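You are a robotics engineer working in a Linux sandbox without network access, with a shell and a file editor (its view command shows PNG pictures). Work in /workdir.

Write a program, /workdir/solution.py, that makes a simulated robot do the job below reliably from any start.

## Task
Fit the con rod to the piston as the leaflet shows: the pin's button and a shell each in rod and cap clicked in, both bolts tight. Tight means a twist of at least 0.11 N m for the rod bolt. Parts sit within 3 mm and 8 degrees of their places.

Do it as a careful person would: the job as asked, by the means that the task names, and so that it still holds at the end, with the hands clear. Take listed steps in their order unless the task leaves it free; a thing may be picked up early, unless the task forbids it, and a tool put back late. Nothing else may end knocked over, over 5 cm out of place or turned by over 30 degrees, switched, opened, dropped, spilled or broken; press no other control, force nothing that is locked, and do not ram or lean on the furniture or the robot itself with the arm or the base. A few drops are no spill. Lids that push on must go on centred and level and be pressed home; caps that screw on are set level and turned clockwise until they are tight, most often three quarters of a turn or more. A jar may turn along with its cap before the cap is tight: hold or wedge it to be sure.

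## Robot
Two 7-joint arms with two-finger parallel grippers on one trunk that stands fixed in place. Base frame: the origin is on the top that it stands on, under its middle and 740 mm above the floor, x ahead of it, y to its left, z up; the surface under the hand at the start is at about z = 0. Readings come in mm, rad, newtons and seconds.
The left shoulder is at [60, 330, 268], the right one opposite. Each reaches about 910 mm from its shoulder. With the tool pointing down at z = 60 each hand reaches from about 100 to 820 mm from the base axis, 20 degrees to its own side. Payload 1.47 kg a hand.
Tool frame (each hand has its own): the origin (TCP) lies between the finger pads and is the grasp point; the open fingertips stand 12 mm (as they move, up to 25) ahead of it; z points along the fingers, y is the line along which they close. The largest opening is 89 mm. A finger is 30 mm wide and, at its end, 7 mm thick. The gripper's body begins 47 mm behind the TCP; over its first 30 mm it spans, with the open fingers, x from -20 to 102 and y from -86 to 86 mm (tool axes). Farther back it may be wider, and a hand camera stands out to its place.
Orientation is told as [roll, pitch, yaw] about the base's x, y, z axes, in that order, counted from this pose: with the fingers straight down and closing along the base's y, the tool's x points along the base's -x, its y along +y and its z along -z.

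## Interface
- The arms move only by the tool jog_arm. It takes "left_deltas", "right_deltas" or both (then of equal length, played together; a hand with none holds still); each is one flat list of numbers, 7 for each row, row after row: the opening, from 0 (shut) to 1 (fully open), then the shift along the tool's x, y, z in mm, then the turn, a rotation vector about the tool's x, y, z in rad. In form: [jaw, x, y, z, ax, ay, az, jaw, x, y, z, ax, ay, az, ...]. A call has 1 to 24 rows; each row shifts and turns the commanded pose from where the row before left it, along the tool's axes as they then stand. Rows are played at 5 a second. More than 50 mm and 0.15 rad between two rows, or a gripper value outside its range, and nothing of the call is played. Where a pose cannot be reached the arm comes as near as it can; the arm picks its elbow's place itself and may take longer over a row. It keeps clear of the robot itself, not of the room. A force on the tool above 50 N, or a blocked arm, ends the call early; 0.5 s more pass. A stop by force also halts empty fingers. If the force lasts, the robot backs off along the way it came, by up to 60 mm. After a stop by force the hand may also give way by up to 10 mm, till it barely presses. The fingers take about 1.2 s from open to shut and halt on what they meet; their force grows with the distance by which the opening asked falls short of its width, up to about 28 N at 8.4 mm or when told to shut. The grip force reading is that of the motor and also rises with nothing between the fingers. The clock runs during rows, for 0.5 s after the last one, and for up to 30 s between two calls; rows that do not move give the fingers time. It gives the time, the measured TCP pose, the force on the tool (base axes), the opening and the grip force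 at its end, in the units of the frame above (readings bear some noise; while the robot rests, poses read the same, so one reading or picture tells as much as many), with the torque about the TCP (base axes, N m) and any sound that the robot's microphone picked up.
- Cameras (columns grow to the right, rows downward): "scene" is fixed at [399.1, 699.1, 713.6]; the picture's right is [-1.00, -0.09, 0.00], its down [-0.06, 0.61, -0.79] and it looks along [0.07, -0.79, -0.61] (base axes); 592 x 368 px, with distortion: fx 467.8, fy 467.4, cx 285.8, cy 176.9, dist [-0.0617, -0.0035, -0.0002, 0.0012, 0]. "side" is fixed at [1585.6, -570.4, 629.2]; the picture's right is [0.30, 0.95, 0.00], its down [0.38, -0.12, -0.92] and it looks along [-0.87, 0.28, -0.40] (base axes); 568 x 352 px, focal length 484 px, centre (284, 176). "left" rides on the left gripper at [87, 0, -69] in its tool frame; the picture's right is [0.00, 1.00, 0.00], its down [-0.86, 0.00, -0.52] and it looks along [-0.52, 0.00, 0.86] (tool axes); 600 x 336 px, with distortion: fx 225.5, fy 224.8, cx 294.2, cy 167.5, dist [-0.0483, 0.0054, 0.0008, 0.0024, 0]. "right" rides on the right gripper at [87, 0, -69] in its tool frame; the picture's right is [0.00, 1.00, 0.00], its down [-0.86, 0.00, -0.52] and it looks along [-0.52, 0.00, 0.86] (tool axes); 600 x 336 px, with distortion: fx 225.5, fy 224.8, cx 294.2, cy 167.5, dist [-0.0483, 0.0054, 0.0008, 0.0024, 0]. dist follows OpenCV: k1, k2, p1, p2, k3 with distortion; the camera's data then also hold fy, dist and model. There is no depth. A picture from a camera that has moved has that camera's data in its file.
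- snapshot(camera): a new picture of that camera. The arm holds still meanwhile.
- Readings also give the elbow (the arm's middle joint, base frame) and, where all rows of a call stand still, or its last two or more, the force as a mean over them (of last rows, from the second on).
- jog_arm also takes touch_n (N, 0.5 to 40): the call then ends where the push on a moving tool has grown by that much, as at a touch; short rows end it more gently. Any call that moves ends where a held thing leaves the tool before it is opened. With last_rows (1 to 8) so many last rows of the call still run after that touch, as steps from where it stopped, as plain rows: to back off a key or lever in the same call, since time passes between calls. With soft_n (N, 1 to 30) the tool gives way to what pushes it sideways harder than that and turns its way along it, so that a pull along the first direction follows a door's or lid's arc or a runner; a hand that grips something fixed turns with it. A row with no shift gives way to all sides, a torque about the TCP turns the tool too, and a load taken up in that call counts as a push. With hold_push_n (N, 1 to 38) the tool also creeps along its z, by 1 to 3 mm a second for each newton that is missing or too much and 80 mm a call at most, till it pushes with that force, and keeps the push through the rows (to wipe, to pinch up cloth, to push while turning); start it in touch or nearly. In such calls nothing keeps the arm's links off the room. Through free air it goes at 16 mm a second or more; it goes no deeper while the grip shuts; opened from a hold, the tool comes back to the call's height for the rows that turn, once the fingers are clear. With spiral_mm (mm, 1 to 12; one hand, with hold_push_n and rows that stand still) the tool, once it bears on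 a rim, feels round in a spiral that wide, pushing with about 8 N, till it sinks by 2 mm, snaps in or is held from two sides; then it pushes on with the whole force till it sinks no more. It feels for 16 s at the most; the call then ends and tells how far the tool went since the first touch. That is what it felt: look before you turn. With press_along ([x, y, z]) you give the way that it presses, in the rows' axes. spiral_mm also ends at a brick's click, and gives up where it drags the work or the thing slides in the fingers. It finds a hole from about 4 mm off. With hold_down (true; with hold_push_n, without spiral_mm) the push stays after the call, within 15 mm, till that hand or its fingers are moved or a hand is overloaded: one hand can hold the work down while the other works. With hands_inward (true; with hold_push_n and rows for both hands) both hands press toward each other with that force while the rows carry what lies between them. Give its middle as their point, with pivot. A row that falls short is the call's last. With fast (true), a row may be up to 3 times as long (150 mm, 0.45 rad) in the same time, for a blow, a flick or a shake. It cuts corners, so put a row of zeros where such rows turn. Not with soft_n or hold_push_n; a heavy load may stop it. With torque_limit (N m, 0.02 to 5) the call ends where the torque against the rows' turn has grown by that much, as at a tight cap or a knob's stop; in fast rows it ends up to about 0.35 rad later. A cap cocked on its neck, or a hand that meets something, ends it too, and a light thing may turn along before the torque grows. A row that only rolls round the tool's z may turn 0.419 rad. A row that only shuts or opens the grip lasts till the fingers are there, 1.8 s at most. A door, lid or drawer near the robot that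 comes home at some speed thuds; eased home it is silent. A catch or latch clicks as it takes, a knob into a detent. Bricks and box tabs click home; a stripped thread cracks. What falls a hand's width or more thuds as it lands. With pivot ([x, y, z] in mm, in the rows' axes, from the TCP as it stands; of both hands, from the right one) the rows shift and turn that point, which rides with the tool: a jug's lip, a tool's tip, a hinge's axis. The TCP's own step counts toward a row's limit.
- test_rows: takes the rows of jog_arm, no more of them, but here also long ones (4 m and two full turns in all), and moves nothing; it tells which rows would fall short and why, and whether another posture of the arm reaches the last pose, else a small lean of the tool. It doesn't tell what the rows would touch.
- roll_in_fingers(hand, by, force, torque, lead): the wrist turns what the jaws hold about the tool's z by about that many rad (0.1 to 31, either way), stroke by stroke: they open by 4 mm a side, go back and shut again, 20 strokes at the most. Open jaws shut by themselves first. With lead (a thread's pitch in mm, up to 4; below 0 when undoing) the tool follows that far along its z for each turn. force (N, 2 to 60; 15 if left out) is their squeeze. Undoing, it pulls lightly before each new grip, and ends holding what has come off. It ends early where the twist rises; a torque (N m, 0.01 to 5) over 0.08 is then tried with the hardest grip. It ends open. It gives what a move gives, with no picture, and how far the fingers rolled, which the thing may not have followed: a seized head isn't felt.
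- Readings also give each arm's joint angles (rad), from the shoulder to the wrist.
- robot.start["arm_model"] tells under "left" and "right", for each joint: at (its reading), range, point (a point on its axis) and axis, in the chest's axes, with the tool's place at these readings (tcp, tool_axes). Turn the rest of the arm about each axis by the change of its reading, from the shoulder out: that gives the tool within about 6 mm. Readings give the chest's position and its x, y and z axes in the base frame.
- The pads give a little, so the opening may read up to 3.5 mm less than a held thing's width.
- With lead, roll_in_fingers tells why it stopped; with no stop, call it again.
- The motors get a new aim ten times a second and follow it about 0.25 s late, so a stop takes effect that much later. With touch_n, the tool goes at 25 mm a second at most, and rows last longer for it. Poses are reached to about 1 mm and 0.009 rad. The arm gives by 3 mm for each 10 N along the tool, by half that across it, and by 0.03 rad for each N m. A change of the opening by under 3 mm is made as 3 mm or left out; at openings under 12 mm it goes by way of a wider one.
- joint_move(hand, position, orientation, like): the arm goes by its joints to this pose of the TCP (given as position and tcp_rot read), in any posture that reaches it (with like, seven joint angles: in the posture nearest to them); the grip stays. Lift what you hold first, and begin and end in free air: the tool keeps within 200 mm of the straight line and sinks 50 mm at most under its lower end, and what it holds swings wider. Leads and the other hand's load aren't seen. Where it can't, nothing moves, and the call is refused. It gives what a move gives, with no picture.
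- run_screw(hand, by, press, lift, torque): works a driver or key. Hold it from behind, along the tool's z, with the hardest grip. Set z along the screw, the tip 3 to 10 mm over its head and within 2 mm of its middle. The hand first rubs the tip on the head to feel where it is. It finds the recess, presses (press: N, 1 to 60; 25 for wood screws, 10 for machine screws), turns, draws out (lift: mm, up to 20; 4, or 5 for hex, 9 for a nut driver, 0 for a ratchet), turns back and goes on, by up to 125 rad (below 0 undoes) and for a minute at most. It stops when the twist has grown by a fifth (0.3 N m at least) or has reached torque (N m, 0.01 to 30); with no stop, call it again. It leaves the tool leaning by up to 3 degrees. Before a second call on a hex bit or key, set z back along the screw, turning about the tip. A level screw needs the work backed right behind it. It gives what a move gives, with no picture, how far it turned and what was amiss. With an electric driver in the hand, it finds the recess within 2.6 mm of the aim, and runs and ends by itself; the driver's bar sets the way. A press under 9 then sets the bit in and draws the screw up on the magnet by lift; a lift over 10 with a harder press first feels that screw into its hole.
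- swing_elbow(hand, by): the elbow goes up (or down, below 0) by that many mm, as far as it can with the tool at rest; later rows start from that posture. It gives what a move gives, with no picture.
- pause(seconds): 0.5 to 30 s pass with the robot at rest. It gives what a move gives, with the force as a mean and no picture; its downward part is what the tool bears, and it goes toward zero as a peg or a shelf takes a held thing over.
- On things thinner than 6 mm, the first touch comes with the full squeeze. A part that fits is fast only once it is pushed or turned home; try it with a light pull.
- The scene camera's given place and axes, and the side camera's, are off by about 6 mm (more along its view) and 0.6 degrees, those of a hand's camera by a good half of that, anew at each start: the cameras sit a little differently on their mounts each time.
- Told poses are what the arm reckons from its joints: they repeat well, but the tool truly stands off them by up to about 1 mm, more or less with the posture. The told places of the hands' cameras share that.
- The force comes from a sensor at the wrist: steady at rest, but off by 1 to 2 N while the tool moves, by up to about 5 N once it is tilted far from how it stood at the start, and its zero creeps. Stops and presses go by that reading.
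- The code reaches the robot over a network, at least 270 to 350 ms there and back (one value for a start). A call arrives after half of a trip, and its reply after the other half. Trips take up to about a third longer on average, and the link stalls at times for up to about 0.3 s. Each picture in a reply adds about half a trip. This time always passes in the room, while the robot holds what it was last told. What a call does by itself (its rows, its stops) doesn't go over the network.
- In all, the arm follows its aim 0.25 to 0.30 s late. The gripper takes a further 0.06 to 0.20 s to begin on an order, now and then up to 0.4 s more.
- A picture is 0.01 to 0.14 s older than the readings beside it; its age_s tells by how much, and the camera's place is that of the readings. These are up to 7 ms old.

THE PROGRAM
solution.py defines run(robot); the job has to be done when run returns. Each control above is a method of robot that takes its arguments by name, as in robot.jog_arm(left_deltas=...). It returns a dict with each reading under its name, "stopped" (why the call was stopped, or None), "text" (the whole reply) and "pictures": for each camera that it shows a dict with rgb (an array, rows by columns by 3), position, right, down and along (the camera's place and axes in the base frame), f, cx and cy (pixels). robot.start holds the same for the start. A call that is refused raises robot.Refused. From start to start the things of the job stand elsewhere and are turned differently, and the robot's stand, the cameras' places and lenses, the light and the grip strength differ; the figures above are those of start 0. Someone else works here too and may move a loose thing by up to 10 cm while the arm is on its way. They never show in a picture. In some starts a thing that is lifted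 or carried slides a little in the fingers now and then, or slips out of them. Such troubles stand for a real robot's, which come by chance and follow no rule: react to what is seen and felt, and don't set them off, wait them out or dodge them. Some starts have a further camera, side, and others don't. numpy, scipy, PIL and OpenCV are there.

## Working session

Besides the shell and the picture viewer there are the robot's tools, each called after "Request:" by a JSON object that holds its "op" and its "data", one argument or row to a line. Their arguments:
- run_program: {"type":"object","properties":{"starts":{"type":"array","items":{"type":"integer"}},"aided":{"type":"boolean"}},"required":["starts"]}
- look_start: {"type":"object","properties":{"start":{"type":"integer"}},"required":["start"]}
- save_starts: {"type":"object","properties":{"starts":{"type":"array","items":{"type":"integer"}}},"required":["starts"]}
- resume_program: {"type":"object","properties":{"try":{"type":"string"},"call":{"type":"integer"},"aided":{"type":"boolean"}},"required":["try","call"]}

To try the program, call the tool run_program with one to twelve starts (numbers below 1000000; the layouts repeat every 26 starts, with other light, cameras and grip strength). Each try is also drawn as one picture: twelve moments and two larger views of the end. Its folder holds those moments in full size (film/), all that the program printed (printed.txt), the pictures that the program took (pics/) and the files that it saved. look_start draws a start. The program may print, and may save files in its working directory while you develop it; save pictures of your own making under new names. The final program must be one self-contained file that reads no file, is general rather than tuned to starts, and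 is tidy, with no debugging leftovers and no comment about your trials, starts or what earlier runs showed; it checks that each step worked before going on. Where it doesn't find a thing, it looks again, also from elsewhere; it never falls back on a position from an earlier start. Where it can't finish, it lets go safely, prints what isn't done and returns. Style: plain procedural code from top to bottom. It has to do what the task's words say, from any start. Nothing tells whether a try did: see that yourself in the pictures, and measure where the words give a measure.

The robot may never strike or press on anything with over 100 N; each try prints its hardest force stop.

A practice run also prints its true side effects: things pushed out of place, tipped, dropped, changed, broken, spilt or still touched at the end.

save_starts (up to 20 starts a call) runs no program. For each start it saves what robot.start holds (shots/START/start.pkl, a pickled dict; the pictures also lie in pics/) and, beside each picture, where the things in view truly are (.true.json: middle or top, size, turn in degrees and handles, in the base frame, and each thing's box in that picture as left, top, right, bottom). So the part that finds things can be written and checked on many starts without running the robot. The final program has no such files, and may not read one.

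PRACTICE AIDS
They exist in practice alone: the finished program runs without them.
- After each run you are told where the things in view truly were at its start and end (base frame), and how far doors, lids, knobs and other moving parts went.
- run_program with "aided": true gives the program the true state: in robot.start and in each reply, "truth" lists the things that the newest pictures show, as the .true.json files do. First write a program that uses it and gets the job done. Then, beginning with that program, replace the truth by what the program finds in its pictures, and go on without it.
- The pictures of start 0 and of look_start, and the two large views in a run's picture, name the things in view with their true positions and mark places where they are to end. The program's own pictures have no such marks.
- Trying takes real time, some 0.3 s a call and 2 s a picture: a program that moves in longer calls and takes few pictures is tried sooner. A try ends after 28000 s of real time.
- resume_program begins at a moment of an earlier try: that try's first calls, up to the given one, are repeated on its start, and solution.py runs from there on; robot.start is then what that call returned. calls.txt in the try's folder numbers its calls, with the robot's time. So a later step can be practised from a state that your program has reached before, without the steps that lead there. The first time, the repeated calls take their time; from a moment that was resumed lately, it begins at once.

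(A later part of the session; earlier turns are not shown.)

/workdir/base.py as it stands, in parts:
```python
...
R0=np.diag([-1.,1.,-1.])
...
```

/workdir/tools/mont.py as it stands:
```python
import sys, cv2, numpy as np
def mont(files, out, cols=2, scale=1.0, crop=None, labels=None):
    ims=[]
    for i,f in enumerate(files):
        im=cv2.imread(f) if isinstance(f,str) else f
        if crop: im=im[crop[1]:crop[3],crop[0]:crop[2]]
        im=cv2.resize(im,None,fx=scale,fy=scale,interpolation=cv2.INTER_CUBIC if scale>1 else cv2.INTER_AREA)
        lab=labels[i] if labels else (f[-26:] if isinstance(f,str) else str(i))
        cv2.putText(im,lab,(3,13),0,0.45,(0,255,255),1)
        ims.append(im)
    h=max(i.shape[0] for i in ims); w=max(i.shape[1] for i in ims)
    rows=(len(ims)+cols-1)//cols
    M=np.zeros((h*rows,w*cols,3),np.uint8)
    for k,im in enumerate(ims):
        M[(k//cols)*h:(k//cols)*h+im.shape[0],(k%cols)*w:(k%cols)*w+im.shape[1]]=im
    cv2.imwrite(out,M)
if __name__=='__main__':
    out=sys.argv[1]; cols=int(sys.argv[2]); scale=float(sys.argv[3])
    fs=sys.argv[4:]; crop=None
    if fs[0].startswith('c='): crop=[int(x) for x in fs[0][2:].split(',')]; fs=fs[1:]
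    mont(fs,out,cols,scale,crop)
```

View /workdir/v/a.png

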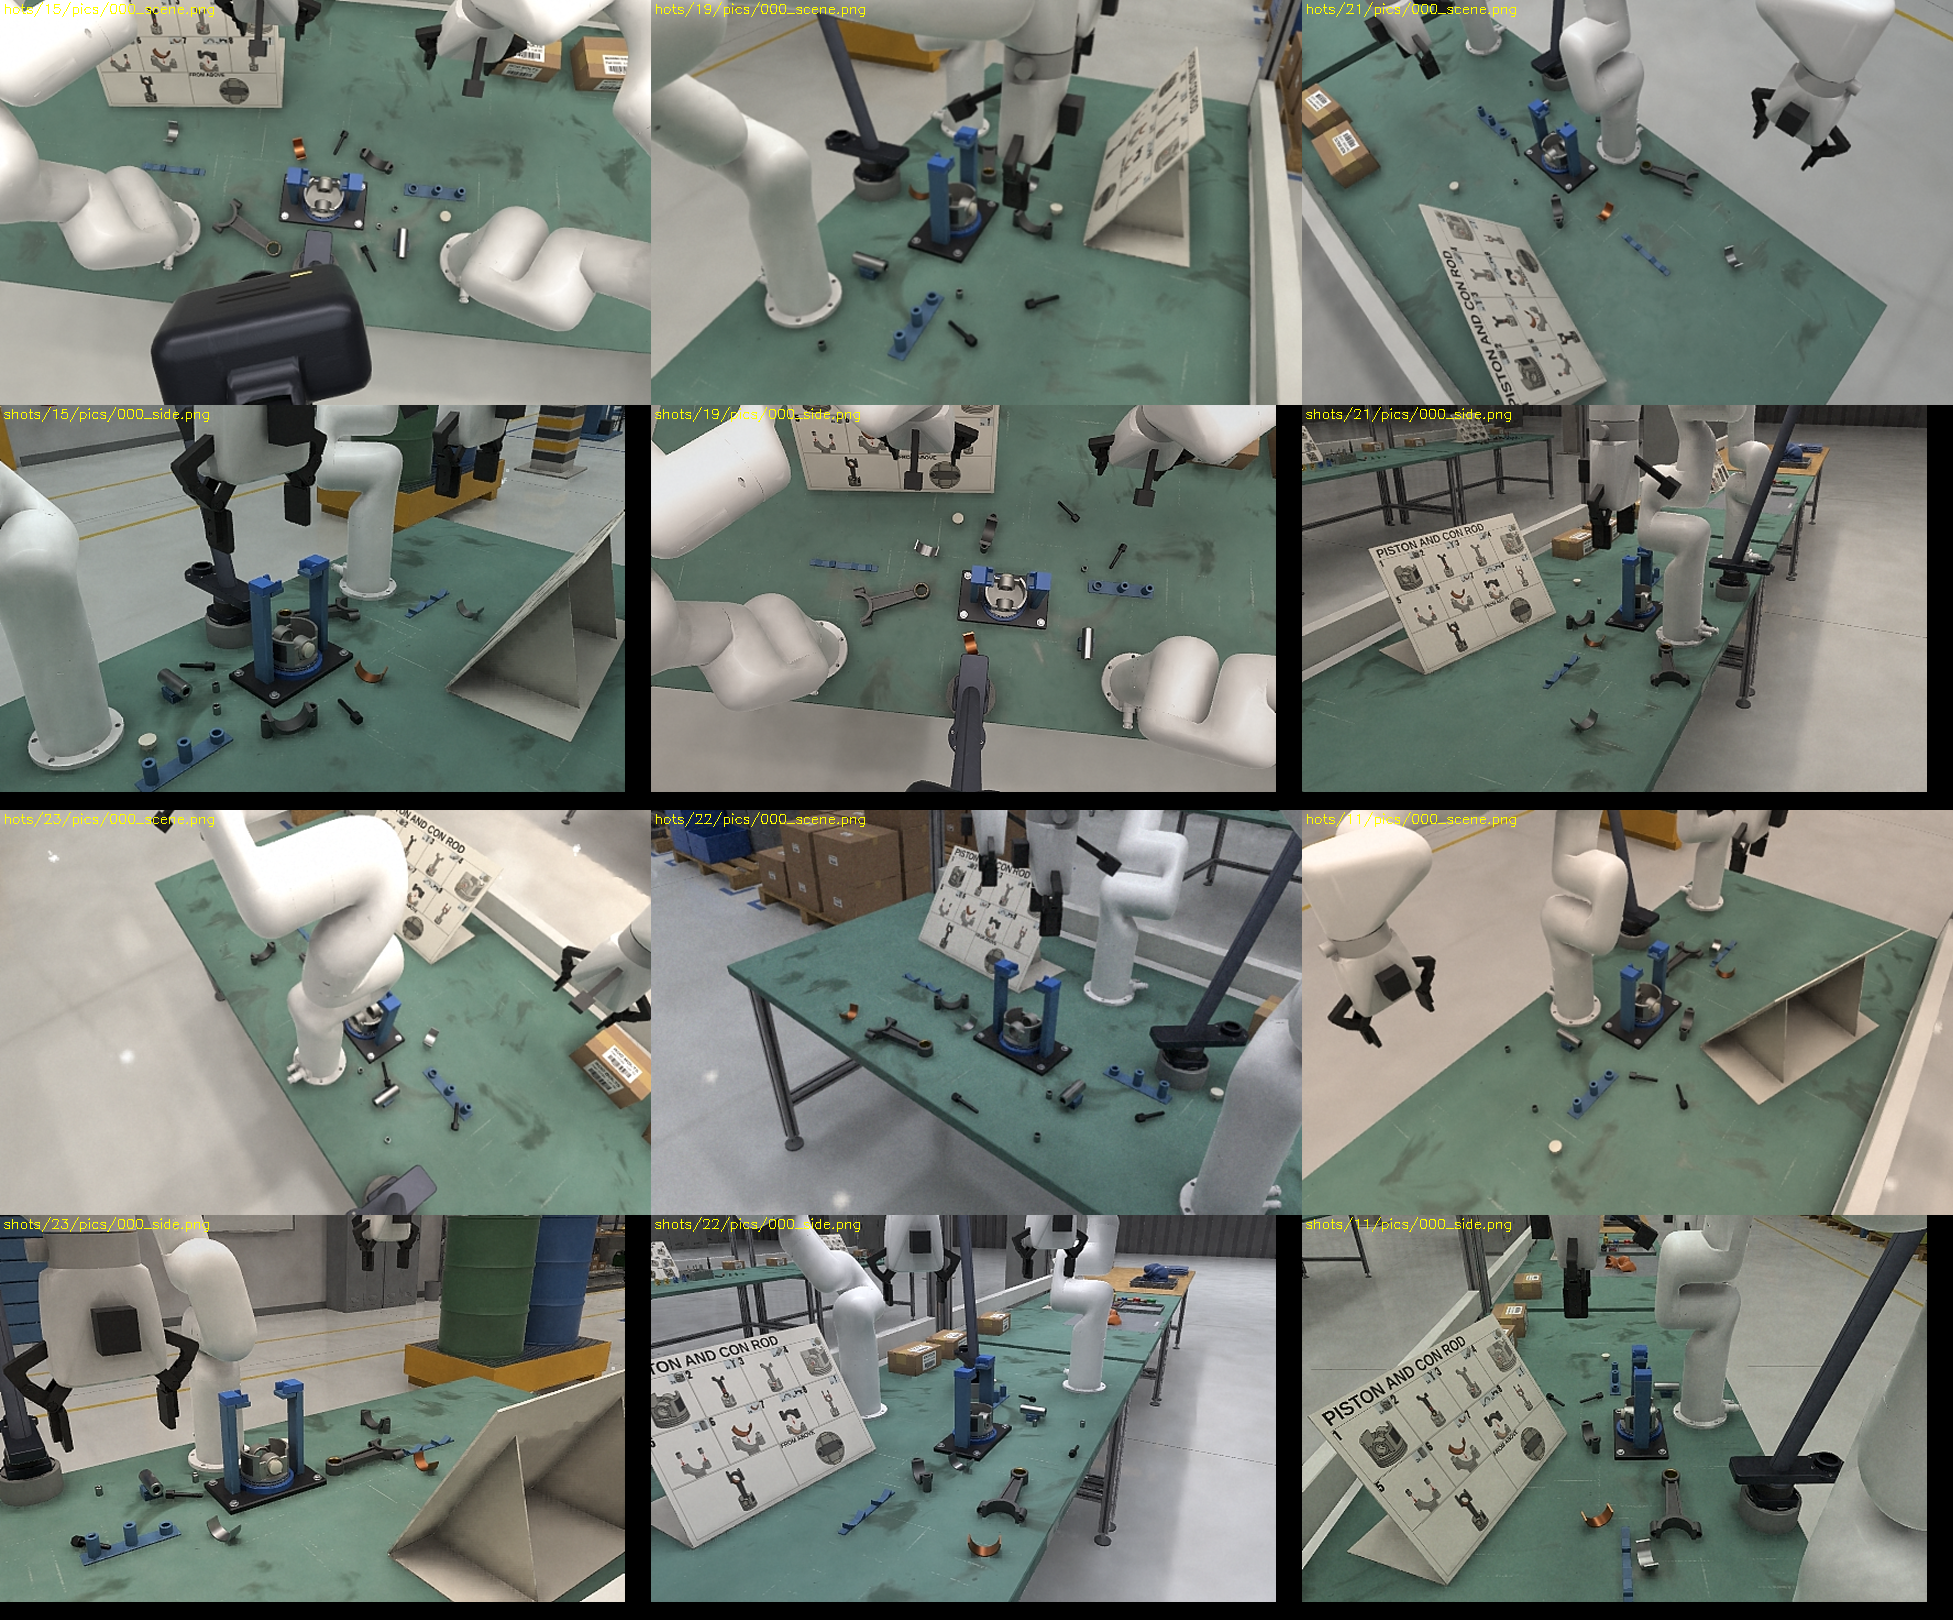

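```bash
cd /workdir
cat > /tmp/k.py <<'EOF'
import pickle,numpy as np
from scipy.spatial.transform import Rotation as Rot
np.set_printoptions(precision=3,suppress=True,linewidth=150)
def fk(m,q):
    R=np.eye(3);t=np.zeros(3);P=[];A=[]
    for i in range(7):
        p=np.array(m['point'][i]);a=np.array(m['axis'][i]);a=a/np.linalg.norm(a)
        P.append(R@p+t);A.append(R@a)
        Ri=Rot.from_rotvec(a*(q[i]-m['at'][i])).as_matrix()
        t=R@(p-Ri@p)+t;R=R@Ri
    return R@np.array(m['tcp'])+t,R@np.array(m['tool_axes']).T,np.array(P),np.array(A)
for s in (0,11):
  d=pickle.load(open(f'shots/{s}/start.pkl','rb'))
  for h in ('left','right'):
    m=d['arm_model'][h]
    p,R,P,A=fk(m,np.zeros(7)); print(h,p,R.T.ravel(),'\n',np.c_[P,A]) if s==0 or h=='left' else 0
d=pickle.load(open(f'shots/0/start.pkl','rb'))
m=d['arm_model']['left']
q=np.array(m['at']);p0,R0,_,_=fk(m,q)
for k in range(1,101):
    pt=p0+np.array([0,200,100])*k/100
    for it in range(3):
        p,R,P,A=fk(m,q);J=np.r_[np.cross(A,p-P).T,A.T]
        e=np.r_[pt-p,Rot.from_matrix(R0@R.T).as_rotvec()]
        q=q+np.linalg.pinv(J)@e
print(q, 'obs [-0.03, 0.059, 0.309, 1.47, -0.016, 1.614, -2.866]')
print(fk(m,[-0.03, 0.059, 0.309, 1.47, -0.016, 1.614, -2.866])[0]+[0,0.1,267.9])
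print(fk(m,[0.403, 0.103, 0.48, 2.447, 0.183, 0.599, 1.515])[0]+[0,0.1,267.9],'[306.6, -5.4, 72.3]')
print(fk(m,[2.431, -1.545, -1.089, 2.098, -0.866, 1.604, -0.812])[0]+[0,0.1,267.9],'[338.4, 27.3, 269.3]')
EOF
python3 /tmp/k.py
```

```text
left [-41.062 330.072 882.423] [-1.  0.  0. -0. -1.  0.  0.  0.  1.] 
 [[ 60.    330.      0.      0.      0.     -1.   ]
 [ 60.    330.      0.      0.      1.      0.   ]
 [ 59.929 329.999 293.036   0.     -0.     -1.   ]
 [112.441 330.014 293.073   0.      1.     -0.   ]
 [ 34.994 330.068 635.605  -0.     -0.     -1.   ]
 [ 34.994 330.068 635.605   0.      1.     -0.   ]
 [-41.028 330.042 732.623  -0.     -0.     -1.   ]]
right [ -40.922 -330.024  882.287] [-1.  0. -0. -0. -1. -0. -0. -0.  1.] 
 [[  60.    -330.       0.       0.       0.       1.   ]
 [  60.    -330.       0.       0.       1.       0.   ]
 [  60.05  -330.015  293.054    0.       0.       1.   ]
 [ 112.54  -330.006  292.985    0.       1.      -0.   ]
 [  35.013 -329.979  635.502   -0.      -0.       1.   ]
 [  35.013 -329.979  635.502    0.       1.       0.   ]
 [ -40.948 -330.019  732.487   -0.      -0.       1.   ]]
left [-41.018 330.053 882.458] [-1.  0. -0. -0. -1. -0. -0. -0.  1.] 
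 [[ 60.    330.      0.      0.      0.     -1.   ]
 [ 60.    330.      0.      0.      1.      0.   ]
 [ 59.955 330.006 293.068   0.      0.     -1.   ]
 [112.437 330.02  293.082   0.      1.     -0.   ]
 [ 34.948 330.052 635.672   0.     -0.     -1.   ]
 [ 34.948 330.052 635.672  -0.      1.      0.   ]
 [-40.991 330.027 732.658   0.      0.     -1.   ]]
[-0.022  0.063  0.302  1.466 -0.019  1.615 -2.862] obs [-0.03, 0.059, 0.309, 1.47, -0.016, 1.614, -2.866]
[526.985 203.197 403.426]
[306.361  -4.849  71.903] [306.6, -5.4, 72.3]
[338.783  27.444 269.027] [338.4, 27.3, 269.3]
```

```bash
cd /workdir; mkdir -p src; cat > src/10_kin.py <<'EOF'
import numpy as np
import cv2
from scipy.spatial.transform import Rotation
from scipy import ndimage

# ----------------------------------------------------------------------------------------------
# Geometry helpers. Poses are 4 x 4 matrices, lengths are in mm.
# ----------------------------------------------------------------------------------------------
EX, EY, EZ = np.eye(3)
DOWN = np.diag([-1.0, 1.0, -1.0])
HANDS = ("left", "right")
OTHER = {"left": "right", "right": "left"}
rad = np.radians
norm = np.linalg.norm


def unit(v):
    v = np.asarray(v, float)
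    return v / np.maximum(norm(v, axis=-1, keepdims=True), 1e-12)


def rot(vector):
    return Rotation.from_rotvec(np.asarray(vector, float)).as_matrix()


def rotvec(R):
    return Rotation.from_matrix(R).as_rotvec()


def frame(p=(0, 0, 0), R=None):
    T = np.eye(4)
    T[:3, 3] = p
    if R is not None:
        T[:3, :3] = R
    return T


def shift(x=0.0, y=0.0, z=0.0):
    return frame((x, y, z))


def turn(axis, angle):
    return frame(R=rot(unit(axis) * angle))


def inv(T):
    return frame(-T[:3, :3].T @ T[:3, 3], T[:3, :3].T)


def apply(T, points):
    return np.asarray(points, float) @ T[:3, :3].T + T[:3, 3]


def moved(T, offset):
    return frame(T[:3, 3] + offset, T[:3, :3])


def axes(z, y):
    """The rotation with this z axis whose y axis lies nearest to y."""
    z = unit(z)
    x = unit(np.cross(y, z))
    return np.stack([x, np.cross(z, x), z], axis=1)


def heading(angle):
    return np.array([np.cos(angle), np.sin(angle), 0.0])


def gap_between(A, B):
    return norm(A[:3, 3] - B[:3, 3]), norm(rotvec(A[:3, :3].T @ B[:3, :3]))


def blend(A, B, s):
    R = A[:3, :3] @ rot(s * rotvec(A[:3, :3].T @ B[:3, :3]))
    return frame((1 - s) * A[:3, 3] + s * B[:3, 3], R)


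# ----------------------------------------------------------------------------------------------
# Arm kinematics. Joint vectors are in the right arm's sense; MIRROR converts the left arm's.
# ----------------------------------------------------------------------------------------------
MIRROR = {"left": np.array([-1.0, 1, -1, 1, -1, 1, -1]), "right": np.ones(7)}
SHOULDER = {"left": np.array([60.0, 330, 268]), "right": np.array([60.0, -330, 268])}
UPPER_ARM = np.array([52.5, 0, 293.0])
FOREARM = np.array([-77.5, 0, 342.5])
WRIST = np.array([-76.0, 0, 246.8])
FLANGE_TO_TOOL = np.diag([-1.0, -1.0, 1.0])
Q_LOW = np.array([-3.054, -2.024, -3.054, -0.052, -3.054, -1.658, -3.054])
Q_HIGH = np.array([3.054, 2.059, 3.054, 3.159, 3.054, 3.106, 3.054])


def about(axis, angles):
    """Rotations about y (axis 1) or z (axis 2) for an array of angles."""
    c, s = np.cos(angles), np.sin(angles)
    R = np.zeros(np.shape(angles) + (3, 3))
    i, j = (2, 0) if axis == 1 else (0, 1)
    R[..., axis, axis] = 1
    R[..., i, i] = R[..., j, j] = c
    R[..., i, j], R[..., j, i] = -s, s
    return R


def links(hand, q):
    """Rotations and origins of the seven links for joint vectors q (n x 7); the last is the tool."""
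    R, Rs = np.eye(3), []
    for i, axis in enumerate((2, 1, 2, 1, 2, 1, 2)):
        R = R @ about(axis, q[:, i])
        Rs.append(R)
    Rs[6] = Rs[6] @ FLANGE_TO_TOOL
    shoulder = np.broadcast_to(SHOULDER[hand], (len(q), 3))
    elbow = shoulder + Rs[2] @ UPPER_ARM
    wrist = elbow + Rs[3] @ FOREARM
    return Rs, [shoulder, shoulder, shoulder, elbow, wrist, wrist, wrist + Rs[5] @ WRIST]


def tool_pose(hand, q):
    Rs, ps = links(hand, np.asarray(q)[None])
    return frame(ps[6][0], Rs[6][0])


def postures(hand, T, count=48):
    """All joint vectors that reach the tool pose T, sampled over the last joint."""
    q7 = np.linspace(Q_LOW[6] + 0.05, Q_HIGH[6] - 0.05, count)
    R6 = T[:3, :3] @ FLANGE_TO_TOOL @ about(2, -q7)
    reach = T[:3, 3] - R6 @ WRIST - SHOULDER[hand]
    a, b = norm(UPPER_ARM), norm(FOREARM)
    bend = (norm(reach, axis=1) ** 2 - a * a - b * b) / (2 * a * b)
    straight = np.arctan2(UPPER_ARM[0], UPPER_ARM[2]) - np.arctan2(FOREARM[0], FOREARM[2])
    q4 = straight + np.arccos(np.clip(bend, -1, 1))
    local = unit(UPPER_ARM + about(1, q4) @ FOREARM)
    lean = q4 - np.arctan2(local[:, 0], local[:, 2])
    w, y6 = unit(reach), R6[:, :, 1]
    along = np.sum(w * y6, axis=1)
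    e1 = unit(y6 - along[:, None] * w)
    c = -along / np.tan(lean) / np.sqrt(np.maximum(1 - along ** 2, 1e-12))
    valid = (np.abs(bend) < 1) & (np.abs(c) < 1)
    found = []
    for side in (1, -1):
        n = c[:, None] * e1 + side * np.sqrt(np.maximum(1 - c * c, 0))[:, None] * np.cross(w, e1)
        R3 = np.stack([n, np.cross(w, n), w], axis=2) @ about(1, lean - q4)
        R56 = np.swapaxes(R3 @ about(1, q4), 1, 2) @ R6
        q5 = np.arctan2(-R56[:, 0, 1], R56[:, 1, 1])
        q6 = np.arctan2(-R56[:, 2, 0], R56[:, 2, 2])
        for s in (1, -1):
            q1 = np.arctan2(s * R3[:, 1, 2], s * R3[:, 0, 2])
            q2 = s * np.arccos(np.clip(R3[:, 2, 2], -1, 1))
            q3 = np.arctan2(s * R3[:, 2, 1], -s * R3[:, 2, 0])
            found.append(np.stack([q1, q2, q3, q4, q5, q6, q7], axis=1)[valid])
    q = np.concatenate(found)
    return q[joint_room(q) > 0.03]


def joint_room(q):
    return np.minimum(q - Q_LOW, Q_HIGH - q).min(axis=-1)


def follow(hand, q, T):
    """Where the joints q (n x 7) go when the tool is led to a nearby pose T by the least motion."""
    for _ in range(3):
        Rs, ps = links(hand, q)
        spin = np.stack([Rs[i][:, :, a] for i, a in enumerate((2, 1, 2, 1, 2, 1, 2))], axis=1)
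        arm = ps[6][:, None] - np.stack(ps, axis=1)
        J = np.swapaxes(np.concatenate([np.cross(spin, arm) / 300, spin], axis=2), 1, 2)
        twist = 0.5 * np.cross(Rs[6], T[:3, :3][None], axis=1).sum(axis=2)
        error = np.concatenate([(T[:3, 3] - ps[6]) / 300, twist], axis=1)
        step = np.linalg.solve(J @ np.swapaxes(J, 1, 2) + 1e-4 * np.eye(6), error[:, :, None])
        q = q + (np.swapaxes(J, 1, 2) @ step)[:, :, 0]
    return q, norm(error, axis=1) < 0.004
EOF
cat > /tmp/k.py <<'EOF'
exec(open('src/10_kin.py').read())
import pickle,time
np.set_printoptions(precision=3,suppress=True,linewidth=150)
for s in (0,11,21):
  d=pickle.load(open(f'shots/{s}/start.pkl','rb'))
  for h in HANDS:
    q=np.array(d[h+'_joint angles'])*MIRROR[h]
    T=tool_pose(h,q); print(T[:3,3],d[h+'_position'],np.abs(T[:3,:3]-DOWN).max())
    t=time.time();Q=postures(h,T);dt=time.time()-t
    print(len(Q),max(max(gap_between(tool_pose(h,k),T)) for k in Q),dt, np.abs(Q-q).max(1).min())
    t=time.time();q2,ok=follow(h,Q,moved(T,[20,10,-10])@turn(EX,0.1));print(ok.mean(),time.time()-t,gap_between(tool_pose(h,q2[0]),moved(T,[20,10,-10])@turn(EX,0.1)))
EOF
python3 /tmp/k.py
```

```text
[527.506   2.726 302.909] [527.7, 2.7, 303.0] 0.0006958629662632668
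31 2.62131532419072e-13 0.0006165504455566406 0.2586159880504559
1.0 0.0007522106170654297 (np.float64(5.3308744789747994e-06), np.float64(1.3100236151091711e-08))
[ 363.091 -387.039  341.372] [362.8, -386.9, 340.8] 0.0014093024961758759
80 3.362902011246897e-13 0.00042057037353515625 0.048712351517539276
1.0 0.0008678436279296875 (np.float64(5.634120320649308e-07), np.float64(1.4060943800839215e-09))
[317.381 -45.372 372.757] [317.2, -45.6, 372.8] 0.0008316551749924422
34 3.961235923033642e-13 0.00045418739318847656 0.5662922305317803
1.0 0.0006504058837890625 (np.float64(2.4719612558262183e-06), np.float64(7.81293304268464e-09))
[  68.582 -730.539  292.631] [68.4, -730.5, 292.5] 0.0015972822377472043
58 3.1424952435793304e-13 0.00039649009704589844 0.013433293563765991
1.0 0.0007264614105224609 (np.float64(1.5461728232207585e-05), np.float64(3.585899328007011e-08))
[ 68.339 730.821 373.546] [68.2, 730.7, 373.3] 0.0025617997468306303
38 2.666192676669783e-13 0.0004062652587890625 0.004430479172896407
1.0 0.0006585121154785156 (np.float64(5.636874190376341e-05), np.float64(8.79796541660768e-08))
[386.019  67.673 359.097] [385.6, 67.5, 359.2] 0.0029708058869945546
39 2.5579538487363607e-13 0.0003948211669921875 0.11361534950016604
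1.0 0.0006802082061767578 (np.float64(1.5179126742459348e-05), np.float64(3.589697726681705e-08))
```

```bash
cd /workdir; cat > exp_lib.py <<'EOF'

# ---------------- exploration helpers (not part of the final program)
import time
np.set_printoptions(precision=2,suppress=True,linewidth=170)
CAM_NOM=frame([87.,0,-69],Rotation.from_matrix(np.array([[0,1,0],[-0.8555,0,-0.5179],[-0.5179,0,0.8555]]).T).as_matrix())
class X: pass
def xinit(robot):
    X.robot=robot; X.r=robot.start; X.jaw={'left':1.0,'right':1.0}; X.obst=[]
    X.T={}
    for t in robot.start.get('truth',[]): X.T.setdefault(t['name'],[]).append(t)
    if 'slipper piston' in X.T:
        P=X.T['slipper piston'][0]
        X.F=frame(np.array(P['centre'])*[1,1,0],rot(EZ*rad(round(P['yaw']/45)*45)))
        X.obst.append((X.F@shift(0,0,90),np.array([85,22,90.])))
        X.obst.append((X.F@shift(0,0,40),np.array([45,45,40.])))
    if 'leaflet' in X.T:
        L=X.T['leaflet'][0]; X.obst.append((frame(L['centre'],rot(EZ*rad(L['yaw']))),np.array(L['size'])/2))
    X.obst.append((shift(-20,0,300),np.array([80,45,300.])))
def xq(h): return np.array(X.r[h+'_joint angles'])*MIRROR[h]
def xpose(h): return frame(X.r[h+'_position'],Rotation.from_euler('xyz',X.r[h+'_tcp_rot']).as_matrix()@DOWN)
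def xspheres(h,q):
    Rs,ps=links(h,q); out=[];r=[]
    for s in (0.3,0.6,1.0): out.append(ps[0]+s*(ps[3]-ps[0])); r.append(65)
    for s in (0.25,0.5,0.75,1.0): out.append(ps[3]+s*(ps[4]-ps[3])); r.append(60)
    for p,rr in [((0,0,-230),55),((0,0,-160),45),((0,30,-100),40),((0,-30,-100),40),((87,0,-78),22),((0,50,0),14),((0,-50,0),14),((0,65,-45),20),((0,-65,-45),20)]:
        out.append(ps[6]+Rs[6]@np.array(p,float)); r.append(rr)
    return np.stack(out,1),np.array(r)
def xclear(h,q):
    P,r=xspheres(h,q); d=P[:,:,2]-r
    for T,hs in X.obst:
        a=np.abs((P-T[:3,3])@T[:3,:3])-hs
        d=np.minimum(d,norm(np.maximum(a,0),axis=2)+np.minimum(a.max(2),0)-r)
    o=OTHER[h]; Po,ro=xspheres(o,xq(o)[None])
    d=np.minimum(d,(norm(P[:,:,None]-Po[0],axis=3)-ro).min(2)-r)
    for s in HANDS:
        a=P-SHOULDER[s]; a[:,:,2]=np.maximum(a[:,:,2],0)
        e=norm(a,axis=2)-55-r
        if s==h: e[:,:5]=99
        d=np.minimum(d,e)
    return d.min(1)
def xedge(h,a,b):
    n=int(np.abs(b-a).max()/0.03)+2
    return xclear(h,a+np.linspace(0,1,n)[:,None]*(b-a)).min()
def xjm(h,q):
    T=tool_pose(h,q)
    X.r=X.robot.joint_move(hand=h,position=T[:3,3].tolist(),orientation=Rotation.from_matrix(T[:3,:3]@DOWN).as_euler('xyz').tolist(),like=(q*MIRROR[h]).tolist())
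    if X.r['stopped']: print('STOP',X.r['stopped'])
    return xq(h)-q
def xgo(h,T,margin=3):
    Q=postures(h,T,96)
    if not len(Q): print('no ik',h,T[:3,3]); return False
    q0=xq(h); c=xclear(h,Q); Rs,ps=links(h,Q)
    cost=np.abs(Q-q0).sum(1)*0.3-np.minimum(joint_room(Q),0.5)*4-ps[3][:,2]/100+np.where(c<margin,100,0)
    if cost.min()>50: print('blocked',h,T[:3,3],c.max()); return False
    q=Q[cost.argmin()]; T0=xpose(h)
    m=min(margin,xclear(h,q0[None])[0]-0.5)
    def up(q,T,z):
        k=q[None]
        for s in np.linspace(0,1,8)[1:]: k,ok=follow(h,k,moved(T,[0,0,s*max(0,z-T[2,3])]))
        return k[0]
    for z in (0,150,260,350,450):
        path=[q0,up(q0,T0,z),up(q,T,z),q]
        if min(xedge(h,a,b) for a,b in zip(path,path[1:]))>=m and joint_room(np.array(path[1:])).min()>0.01:
            for a,b in zip(path,path[1:]):
                d=np.abs(b-a).max()
                if d<0.01: continue
                n=int(d/1.5)+1
                for i in range(n):
                    try: e=xjm(h,a+(b-a)*(i+1)/n)
                    except X.robot.Refused as ex: print('refused',ex); return False
                    if np.abs(e).max()>0.03: print('posture off',e)
            return True
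    print('no path',h,T[:3,3]); return False
def xrows(A,B,jaw,step=25,astep=0.1):
    d,a=gap_between(A,B); n=max(1,int(np.ceil(max(d/step,a/astep)))); rows=[]; prev=A
    for i in range(n):
        nx=blend(A,B,(i+1)/n); D=inv(prev)@nx; rows.append([jaw]+D[:3,3].tolist()+rotvec(D[:3,:3]).tolist()); prev=nx
    return rows
def xplay(h,rows,**k):
    for i in range(0,len(rows),24):
        X.r=X.robot.jog_arm(**{h+'_deltas':[float(v) for r in rows[i:i+24] for v in r]},**k)
        if X.r['stopped']: print('  stopped:',X.r['stopped'][:150]); return True
    return False
def xline(h,T,step=25,astep=0.1,**k): return xplay(h,xrows(xpose(h),T,X.jaw[h],step,astep),**k)
def xjaw(h,gap):
    X.jaw[h]=gap/89.; xplay(h,[[X.jaw[h],0,0,0,0,0,0]]*2); print('  jaw',h,gap,'->',X.r[h+'_finger_gap'],X.r[h+'_finger_force'])
def xcam(pos,target,down):
    z=unit(np.array(target,float)-pos); return frame(pos,axes(z,down))@inv(CAM_NOM)
def xsnap(cam,tag=''):
    r=X.robot.snapshot(camera=cam); X.r=r
    X.n=getattr(X,'n',0)+1
    import pickle; pickle.dump(dict(pic=r['pictures'][cam],tag=tag,cam=cam,pose={h:xpose(h) for h in HANDS},gap={h:r[h+'_finger_gap'] for h in HANDS},truth=r.get('truth')),open('s%03d_%s.pkl'%(X.n,tag),'wb'))
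def xview(h,tg,az,el,d,flip=False,tag=''):
    a,e=rad(az),rad(el); hz=heading(a); dirv=hz*np.cos(e)+EZ*np.sin(e); up=EZ*np.cos(e)-hz*np.sin(e)
    if xgo(h,xcam(np.array(tg)+dirv*d,tg,-up if flip else up)):
        X.robot.pause(seconds=0.5); xsnap(h,tag); return True
    return False
def xtruth(name):
    return [(t['centre'],t['yaw'],t['tilt']) for t in X.r.get('truth',[]) if name in t['name']]
EOF
cat > exp.py <<'EOF'
def run(robot):
    xinit(robot)
    T=frame([480,130,330],DOWN)
    t=time.time(); xgo('left',T); print('jm',time.time()-t,X.r['clock'], xpose('left')[:3,3]-T[:3,3])
    for d in ([0,0,0],[1,0,0],[1,0,0],[1,0,0],[-1,0,0],[-1,0,0],[-1,0,0],[0,0.5,0],[0,0.5,0],[0,-0.5,0],[0,-0.5,0],[0,0,1],[0,0,-1],[20,0,0],[-20,0,0]):
        xplay('left',[[1]+d+[0,0,0]]); print(d,X.r['left_position'],X.r['left_tcp_rot'],X.r['clock'])
    for i in range(4):
        xline('left',T); print('fix',X.r['left_position'],X.r['left_tcp_rot'])
    print('t',time.time()-t)
    c=np.array([480,130,330+30.])
    xview('right',c+[0,0,30],-90,0,220,True,'gside')
    xview('right',c+[0,0,170],-90,0,300,True,'gside2')
    xline('left',T@turn(EZ,-np.pi/2))
    xview('right',c+[0,0,30],-90,0,220,True,'gback')
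    xview('right',c+[0,0,-15],-90,0,150,True,'gback89')
    for g in (60,40,24,10,0):
        xjaw('left',g); xsnap('right','gback%d'%g); xsnap('left','own%d'%g)
    xline('left',T@turn(EZ,-np.pi/4)); xjaw('left',40); xsnap('right','gdiag40')
    xline('left',T); xjaw('left',0); xsnap('right','gside0')
    print('t',time.time()-t)
EOF
cat src/10_kin.py exp_lib.py exp.py > solution.py
```

```text
(no output)
```

Request:
{"op": "run_program", "data": {
  "starts": [0],
  "aided": true
}}

```text
start 0: the program crashed; ended at 36 s after 27 calls; force stops 0; side effects: none; picture: runs/005_start0/film.png
truly, at the start (base frame, mm): con rod middle [558.0, -296.0, 12.0], turned 38.0 degrees; gudgeon pin middle [312.0, 0.0, 26.0], turned 135.0 degrees; rod cap middle [756.0, -351.0, 17.0], turned 142.0 degrees; ring dowel middle [226.0, -247.0, 8.0], turned 140.0 degrees; ring dowel middle [98.0, 160.0, 8.0], turned 62.0 degrees; pin button middle [392.0, -16.0, 10.0], turned -61.0 degrees; copper bearing shell middle [462.0, -362.0, 13.0], turned 91.0 degrees; bright bearing shell middle [493.0, -473.0, 13.0], turned 122.0 degrees; rod bolt middle [286.0, -64.0, 6.0], turned -26.0 degrees; rod bolt middle [485.0, -121.0, 6.0], turned 53.0 degrees; leaflet middle [357.0, -551.0, 133.0], turned 137.0 degrees; slipper piston middle [382.0, -184.0, 45.0], turned 135.0 degrees
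truly, at the end (base frame, mm): con rod middle [558.0, -296.0, 12.0], turned 38.0 degrees; gudgeon pin middle [312.0, 0.0, 26.0], turned 135.0 degrees; rod cap middle [756.0, -351.0, 17.0], turned 142.0 degrees; ring dowel middle [226.0, -247.0, 8.0], turned 140.0 degrees; ring dowel middle [98.0, 160.0, 8.0], turned 62.0 degrees; pin button middle [392.0, -16.0, 10.0], turned -61.0 degrees; copper bearing shell middle [462.0, -362.0, 13.0], turned 91.0 degrees; bright bearing shell middle [493.0, -473.0, 13.0], turned 122.0 degrees; rod bolt middle [286.0, -64.0, 6.0], turned -26.0 degrees; rod bolt middle [485.0, -121.0, 6.0], turned 53.0 degrees; slipper piston middle [382.0, -184.0, 45.0], turned 135.0 degrees
  0.01 -0.05]
jm 1.075744867324829 2.6 [ 0.1  0.5 -0.2]
[0, 0, 0] [480.1, 130.3, 329.9] [-0.002, 0.002, 0.002] 3.7
[1, 0, 0] [479.0, 129.9, 330.0] [-0.002, 0.002, 0.0] 4.8
[1, 0, 0] [478.0, 130.1, 329.7] [-0.002, 0.002, 0.002] 5.9
[1, 0, 0] [477.1, 130.2, 329.9] [-0.002, 0.002, 0.002] 7.0
[-1, 0, 0] [478.1, 129.9, 329.9] [-0.002, 0.002, 0.0] 8.1
[-1, 0, 0] [479.0, 130.0, 329.8] [-0.002, 0.002, 0.0] 9.2
[-1, 0, 0] [480.1, 130.4, 329.6] [-0.002, 0.002, 0.002] 10.3
[0, 0.5, 0] [480.0, 130.2, 329.6] [-0.002, 0.002, 0.002] 11.4
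[0, 0.5, 0] [480.0, 130.9, 329.8] [-0.002, 0.002, 0.0] 12.5
[0, -0.5, 0] [480.2, 130.4, 329.8] [-0.002, 0.002, 0.002] 13.7
[0, -0.5, 0] [480.2, 130.3, 329.9] [-0.002, 0.002, 0.002] 14.8
[0, 0, 1] [480.1, 130.2, 328.8] [-0.002, 0.002, 0.002] 15.8
[0, 0, -1] [480.1, 130.2, 329.6] [-0.002, 0.002, 0.0] 16.9
[20, 0, 0] [460.1, 130.3, 330.0] [-0.004, 0.0, 0.002] 18.0
[-20, 0, 0] [479.9, 129.8, 329.7] [-0.002, 0.004, 0.002] 19.1
fix [480.0, 130.3, 330.9] [-0.002, -0.007, 0.002]
fix [480.2, 130.2, 329.8] [0.007, 0.003, 0.002]
fix [479.8, 129.5, 330.1] [-0.002, 0.002, -0.009]
fix [479.9, 129.7, 330.0] [-0.002, 0.002, 0.0]
t 9.710749387741089
posture off [ 0.05  0.01 -0.04  0.   -0.01 -0.01  0.01]
posture off [ 0.05  0.   -0.05 -0.   -0.   -0.01  0.  ]
refused it found no way there; nothing moved
posture off [ 0.11  0.04 -0.1  -0.01 -0.03 -0.03 -0.02]
Traceback (most recent call last):
  File "solution.py", line 278, in run
    xview('right',c+[0,0,170],-90,0,300,True,'gside2')
    ~~~~~^^^^^^^^^^^^^^^^^^^^^^^^^^^^^^^^^^^^^^^^^^^^^
  File "solution.py", line 263, in xview
    X.robot.pause(seconds=0.5); xsnap(h,tag); return True
                                ~~~~~^^^^^^^
  File "solution.py", line 259, in xsnap
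    import pickle; pickle.dump(dict(pic=r['pictures'][cam],tag=tag,cam=cam,pose={h:xpose(h) for h in HANDS},gap={h:r[h+'_finger_gap'] for h in HANDS},truth=r.get('truth')),open('s%03d_%s.pkl'%(X.n,tag),'wb'))
                                                                                   ~~~~~^^^
  File "solution.py", line 187, in xpose
    def xpose(h): return frame(X.r[h+'_position'],Rotation.from_euler('xyz',X.r[h+'_tcp_rot']).as_matrix()@DOWN)
                               ~~~^^^^^^^^^^^^^^^
KeyError: 'left_position'
```

View /workdir/runs/005_start0/film.png

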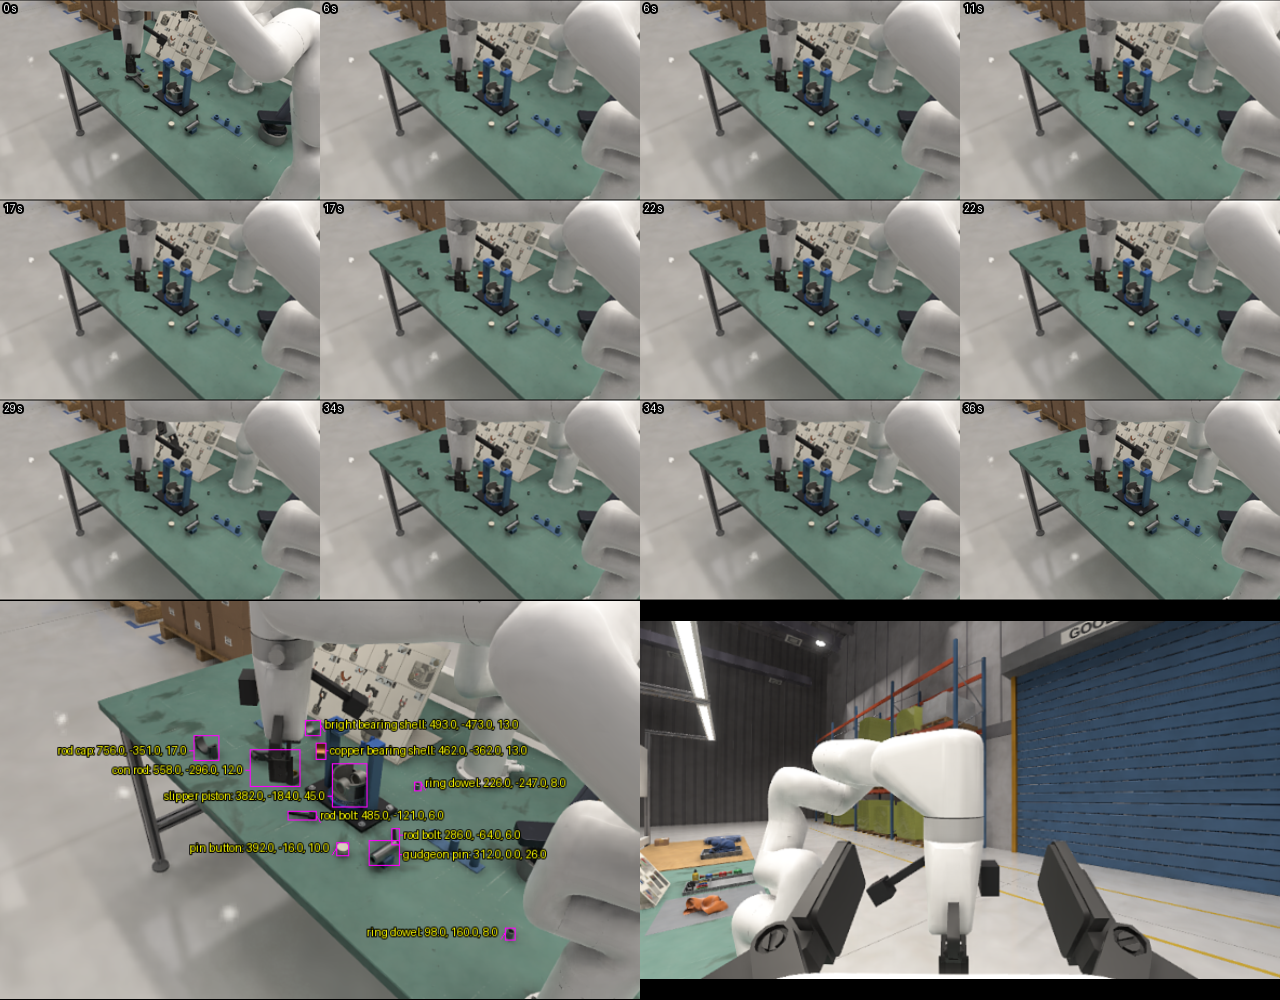

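```bash
cd /workdir; python3 - <<'EOF'
s=open('exp_lib.py').read()
s=s.replace("r=X.robot.snapshot(camera=cam); X.r=r","r=X.robot.snapshot(camera=cam); X.r={**X.r,**r}")
s=s.replace("gap={h:r[h+'_finger_gap'] for h in HANDS}","gap={h:X.r[h+'_finger_gap'] for h in HANDS}")
s=s.replace("X.robot.pause(seconds=0.5); xsnap","X.r=X.robot.pause(seconds=0.5); xsnap")
s=s.replace("n=int(d/1.5)+1","n=int(d/0.9)+1").replace("np.abs(e).max()>0.03","np.abs(e).max()>0.15")
open('exp_lib.py','w').write(s)
EOF
cat > exp.py <<'EOF'
def run(robot):
    xinit(robot)
    T=frame([480,130,330],DOWN)
    t=time.time(); xgo('left',T)
    for d in (0.002,0.002,0.002,0.002,-0.004,-0.004,0.01,-0.01):
        xplay('left',[[1,0,0,0,d,0,0]]); print(d,X.r['left_position'],X.r['left_tcp_rot'],X.r['clock'])
    c=np.array([480,130,330+30.])
    xview('right',c+[0,0,150],-90,0,330,True,'gside2')
    xview('right',c+[0,0,30],-90,0,220,True,'gside')
    xline('left',T@turn(EZ,-np.pi/2))
    xsnap('right','gback')
    xview('right',c+[0,0,-15],-90,0,150,True,'gback89')
    for g in (60,40,24,10,0):
        xjaw('left',g); xsnap('right','gback%d'%g); xsnap('left','own%d'%g)
    xline('left',T@turn(EZ,-np.pi/4)); xjaw('left',40); xsnap('right','gdiag40')
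    xline('left',T); xjaw('left',0); xsnap('right','gside0')
    print('t',time.time()-t)
    for name,views in (('con rod',[(38,90,150),(128,50,150),(-52,50,150),(38,50,150)]),('rod cap',[(142,90,125),(52,50,135),(142,50,135)]),('copper bearing shell',[(1,85,125),(1,50,130),(-89,55,130)])):
        for az,el,d in views: xview('right',X.T[name][0]['centre'],az,el,d,False,name.replace(' ',''))
    print('t',time.time()-t)
EOF
cat src/10_kin.py exp_lib.py exp.py > solution.py
```

```text
(no output)
```

Request:
{"op": "run_program", "data": {
  "starts": [0],
  "aided": true
}}

```text
start 0: the program ran to its end; ended at 116 s after 83 calls; force stops 0; side effects: none; picture: runs/006_start0/film.png
truly, at the start (base frame, mm): con rod middle [558.0, -296.0, 12.0], turned 38.0 degrees; gudgeon pin middle [312.0, 0.0, 26.0], turned 135.0 degrees; rod cap middle [756.0, -351.0, 17.0], turned 142.0 degrees; ring dowel middle [226.0, -247.0, 8.0], turned 140.0 degrees; ring dowel middle [98.0, 160.0, 8.0], turned 62.0 degrees; pin button middle [392.0, -16.0, 10.0], turned -61.0 degrees; copper bearing shell middle [462.0, -362.0, 13.0], turned 91.0 degrees; bright bearing shell middle [493.0, -473.0, 13.0], turned 122.0 degrees; rod bolt middle [286.0, -64.0, 6.0], turned -26.0 degrees; rod bolt middle [485.0, -121.0, 6.0], turned 53.0 degrees; leaflet middle [357.0, -551.0, 133.0], turned 137.0 degrees; slipper piston middle [382.0, -184.0, 45.0], turned 135.0 degrees
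truly, at the end (base frame, mm): con rod middle [558.0, -296.0, 12.0], turned 38.0 degrees; gudgeon pin middle [312.0, 0.0, 26.0], turned 135.0 degrees; rod cap middle [756.0, -351.0, 17.0], turned 142.0 degrees; ring dowel middle [226.0, -247.0, 8.0], turned 140.0 degrees; ring dowel middle [98.0, 160.0, 8.0], turned 62.0 degrees; pin button middle [392.0, -16.0, 10.0], turned -61.0 degrees; copper bearing shell middle [462.0, -362.0, 13.0], turned 91.0 degrees; bright bearing shell middle [493.0, -473.0, 13.0], turned 122.0 degrees; rod bolt middle [286.0, -64.0, 6.0], turned -26.0 degrees; rod bolt middle [485.0, -121.0, 6.0], turned 53.0 degrees; slipper piston middle [382.0, -184.0, 45.0], turned 135.0 degrees; leaflet middle [357.0, -551.0, 133.0], turned 137.0 degrees
0.002 [480.1, 130.0, 329.7] [0.0, 0.002, 0.003] 4.8
0.002 [480.1, 130.0, 329.7] [0.0, 0.004, 0.003] 5.9
0.002 [480.0, 129.8, 329.8] [-0.009, 0.002, 0.002] 7.0
0.002 [480.1, 130.1, 329.7] [-0.009, 0.002, 0.004] 8.1
-0.004 [480.1, 130.1, 329.7] [-0.009, 0.002, 0.004] 9.2
-0.004 [480.2, 130.2, 329.6] [0.0, 0.003, 0.004] 10.3
0.01 [480.0, 129.8, 329.7] [-0.009, 0.002, 0.002] 11.4
-0.01 [480.2, 130.2, 329.4] [0.0, 0.003, 0.004] 12.5
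  jaw left 60 -> 60.0 0.1
  jaw left 40 -> 40.0 0.0
  jaw left 24 -> 23.9 0.1
  jaw left 10 -> 9.9 0.1
  jaw left 0 -> 0.0 22.7
  jaw left 40 -> 40.0 0.1
  jaw left 0 -> 0.0 22.5
t 30.387577772140503
no ik right [ 786.49 -374.82   37.92]
blocked right [ 749.99 -358.7    65.56] -3.28913659921227
blocked right [ 425.28 -362.64   37.21] -37.68727792703575
t 55.89655423164368
```

```bash
cd /workdir; ls runs/006_start0 | tr '\n' ' '; cat > tools/vw.py <<'EOF'
import sys,pickle,glob,cv2,numpy as np,os
sys.path.insert(0,os.path.dirname(__file__))
from mont import mont
# vw.py out cols scale [c=..] [g=gamma] pkls
out=sys.argv[1]; cols=int(sys.argv[2]); scale=float(sys.argv[3]); fs=sys.argv[4:]; crop=None; g=1
while fs[0][1]=='=':
    if fs[0][0]=='c': crop=[int(x) for x in fs[0][2:].split(',')]
    if fs[0][0]=='g': g=float(fs[0][2:])
    fs=fs[1:]
ims=[(255*(pickle.load(open(f,'rb'))['pic']['rgb'][:,:,::-1]/255.)**g).astype(np.uint8) for f in fs]
mont(ims,out,cols,scale,crop,[os.path.basename(f)[:-4] for f in fs])
EOF
R=runs/006_start0; python3 tools/vw.py v/a.png 3 1.1 g=0.7 $R/*gside*.pkl $R/*gback*.pkl $R/*gdiag*.pkl $R/*own{40,0}.pkl
```

```text
calls.txt film film.png pics printed.txt s001_gside2.pkl s002_gside.pkl s003_gback.pkl s004_gback89.pkl s005_gback60.pkl s006_own60.pkl s007_gback40.pkl s008_own40.pkl s009_gback24.pkl s010_own24.pkl s011_gback10.pkl s012_own10.pkl s013_gback0.pkl s014_own0.pkl s015_gdiag40.pkl s016_gside0.pkl s017_conrod.pkl s018_conrod.pkl s019_conrod.pkl s020_conrod.pkl s021_rodcap.pkl s022_copperbearingshell.pkl s023_copperbearingshell.pkl solution.py 
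```

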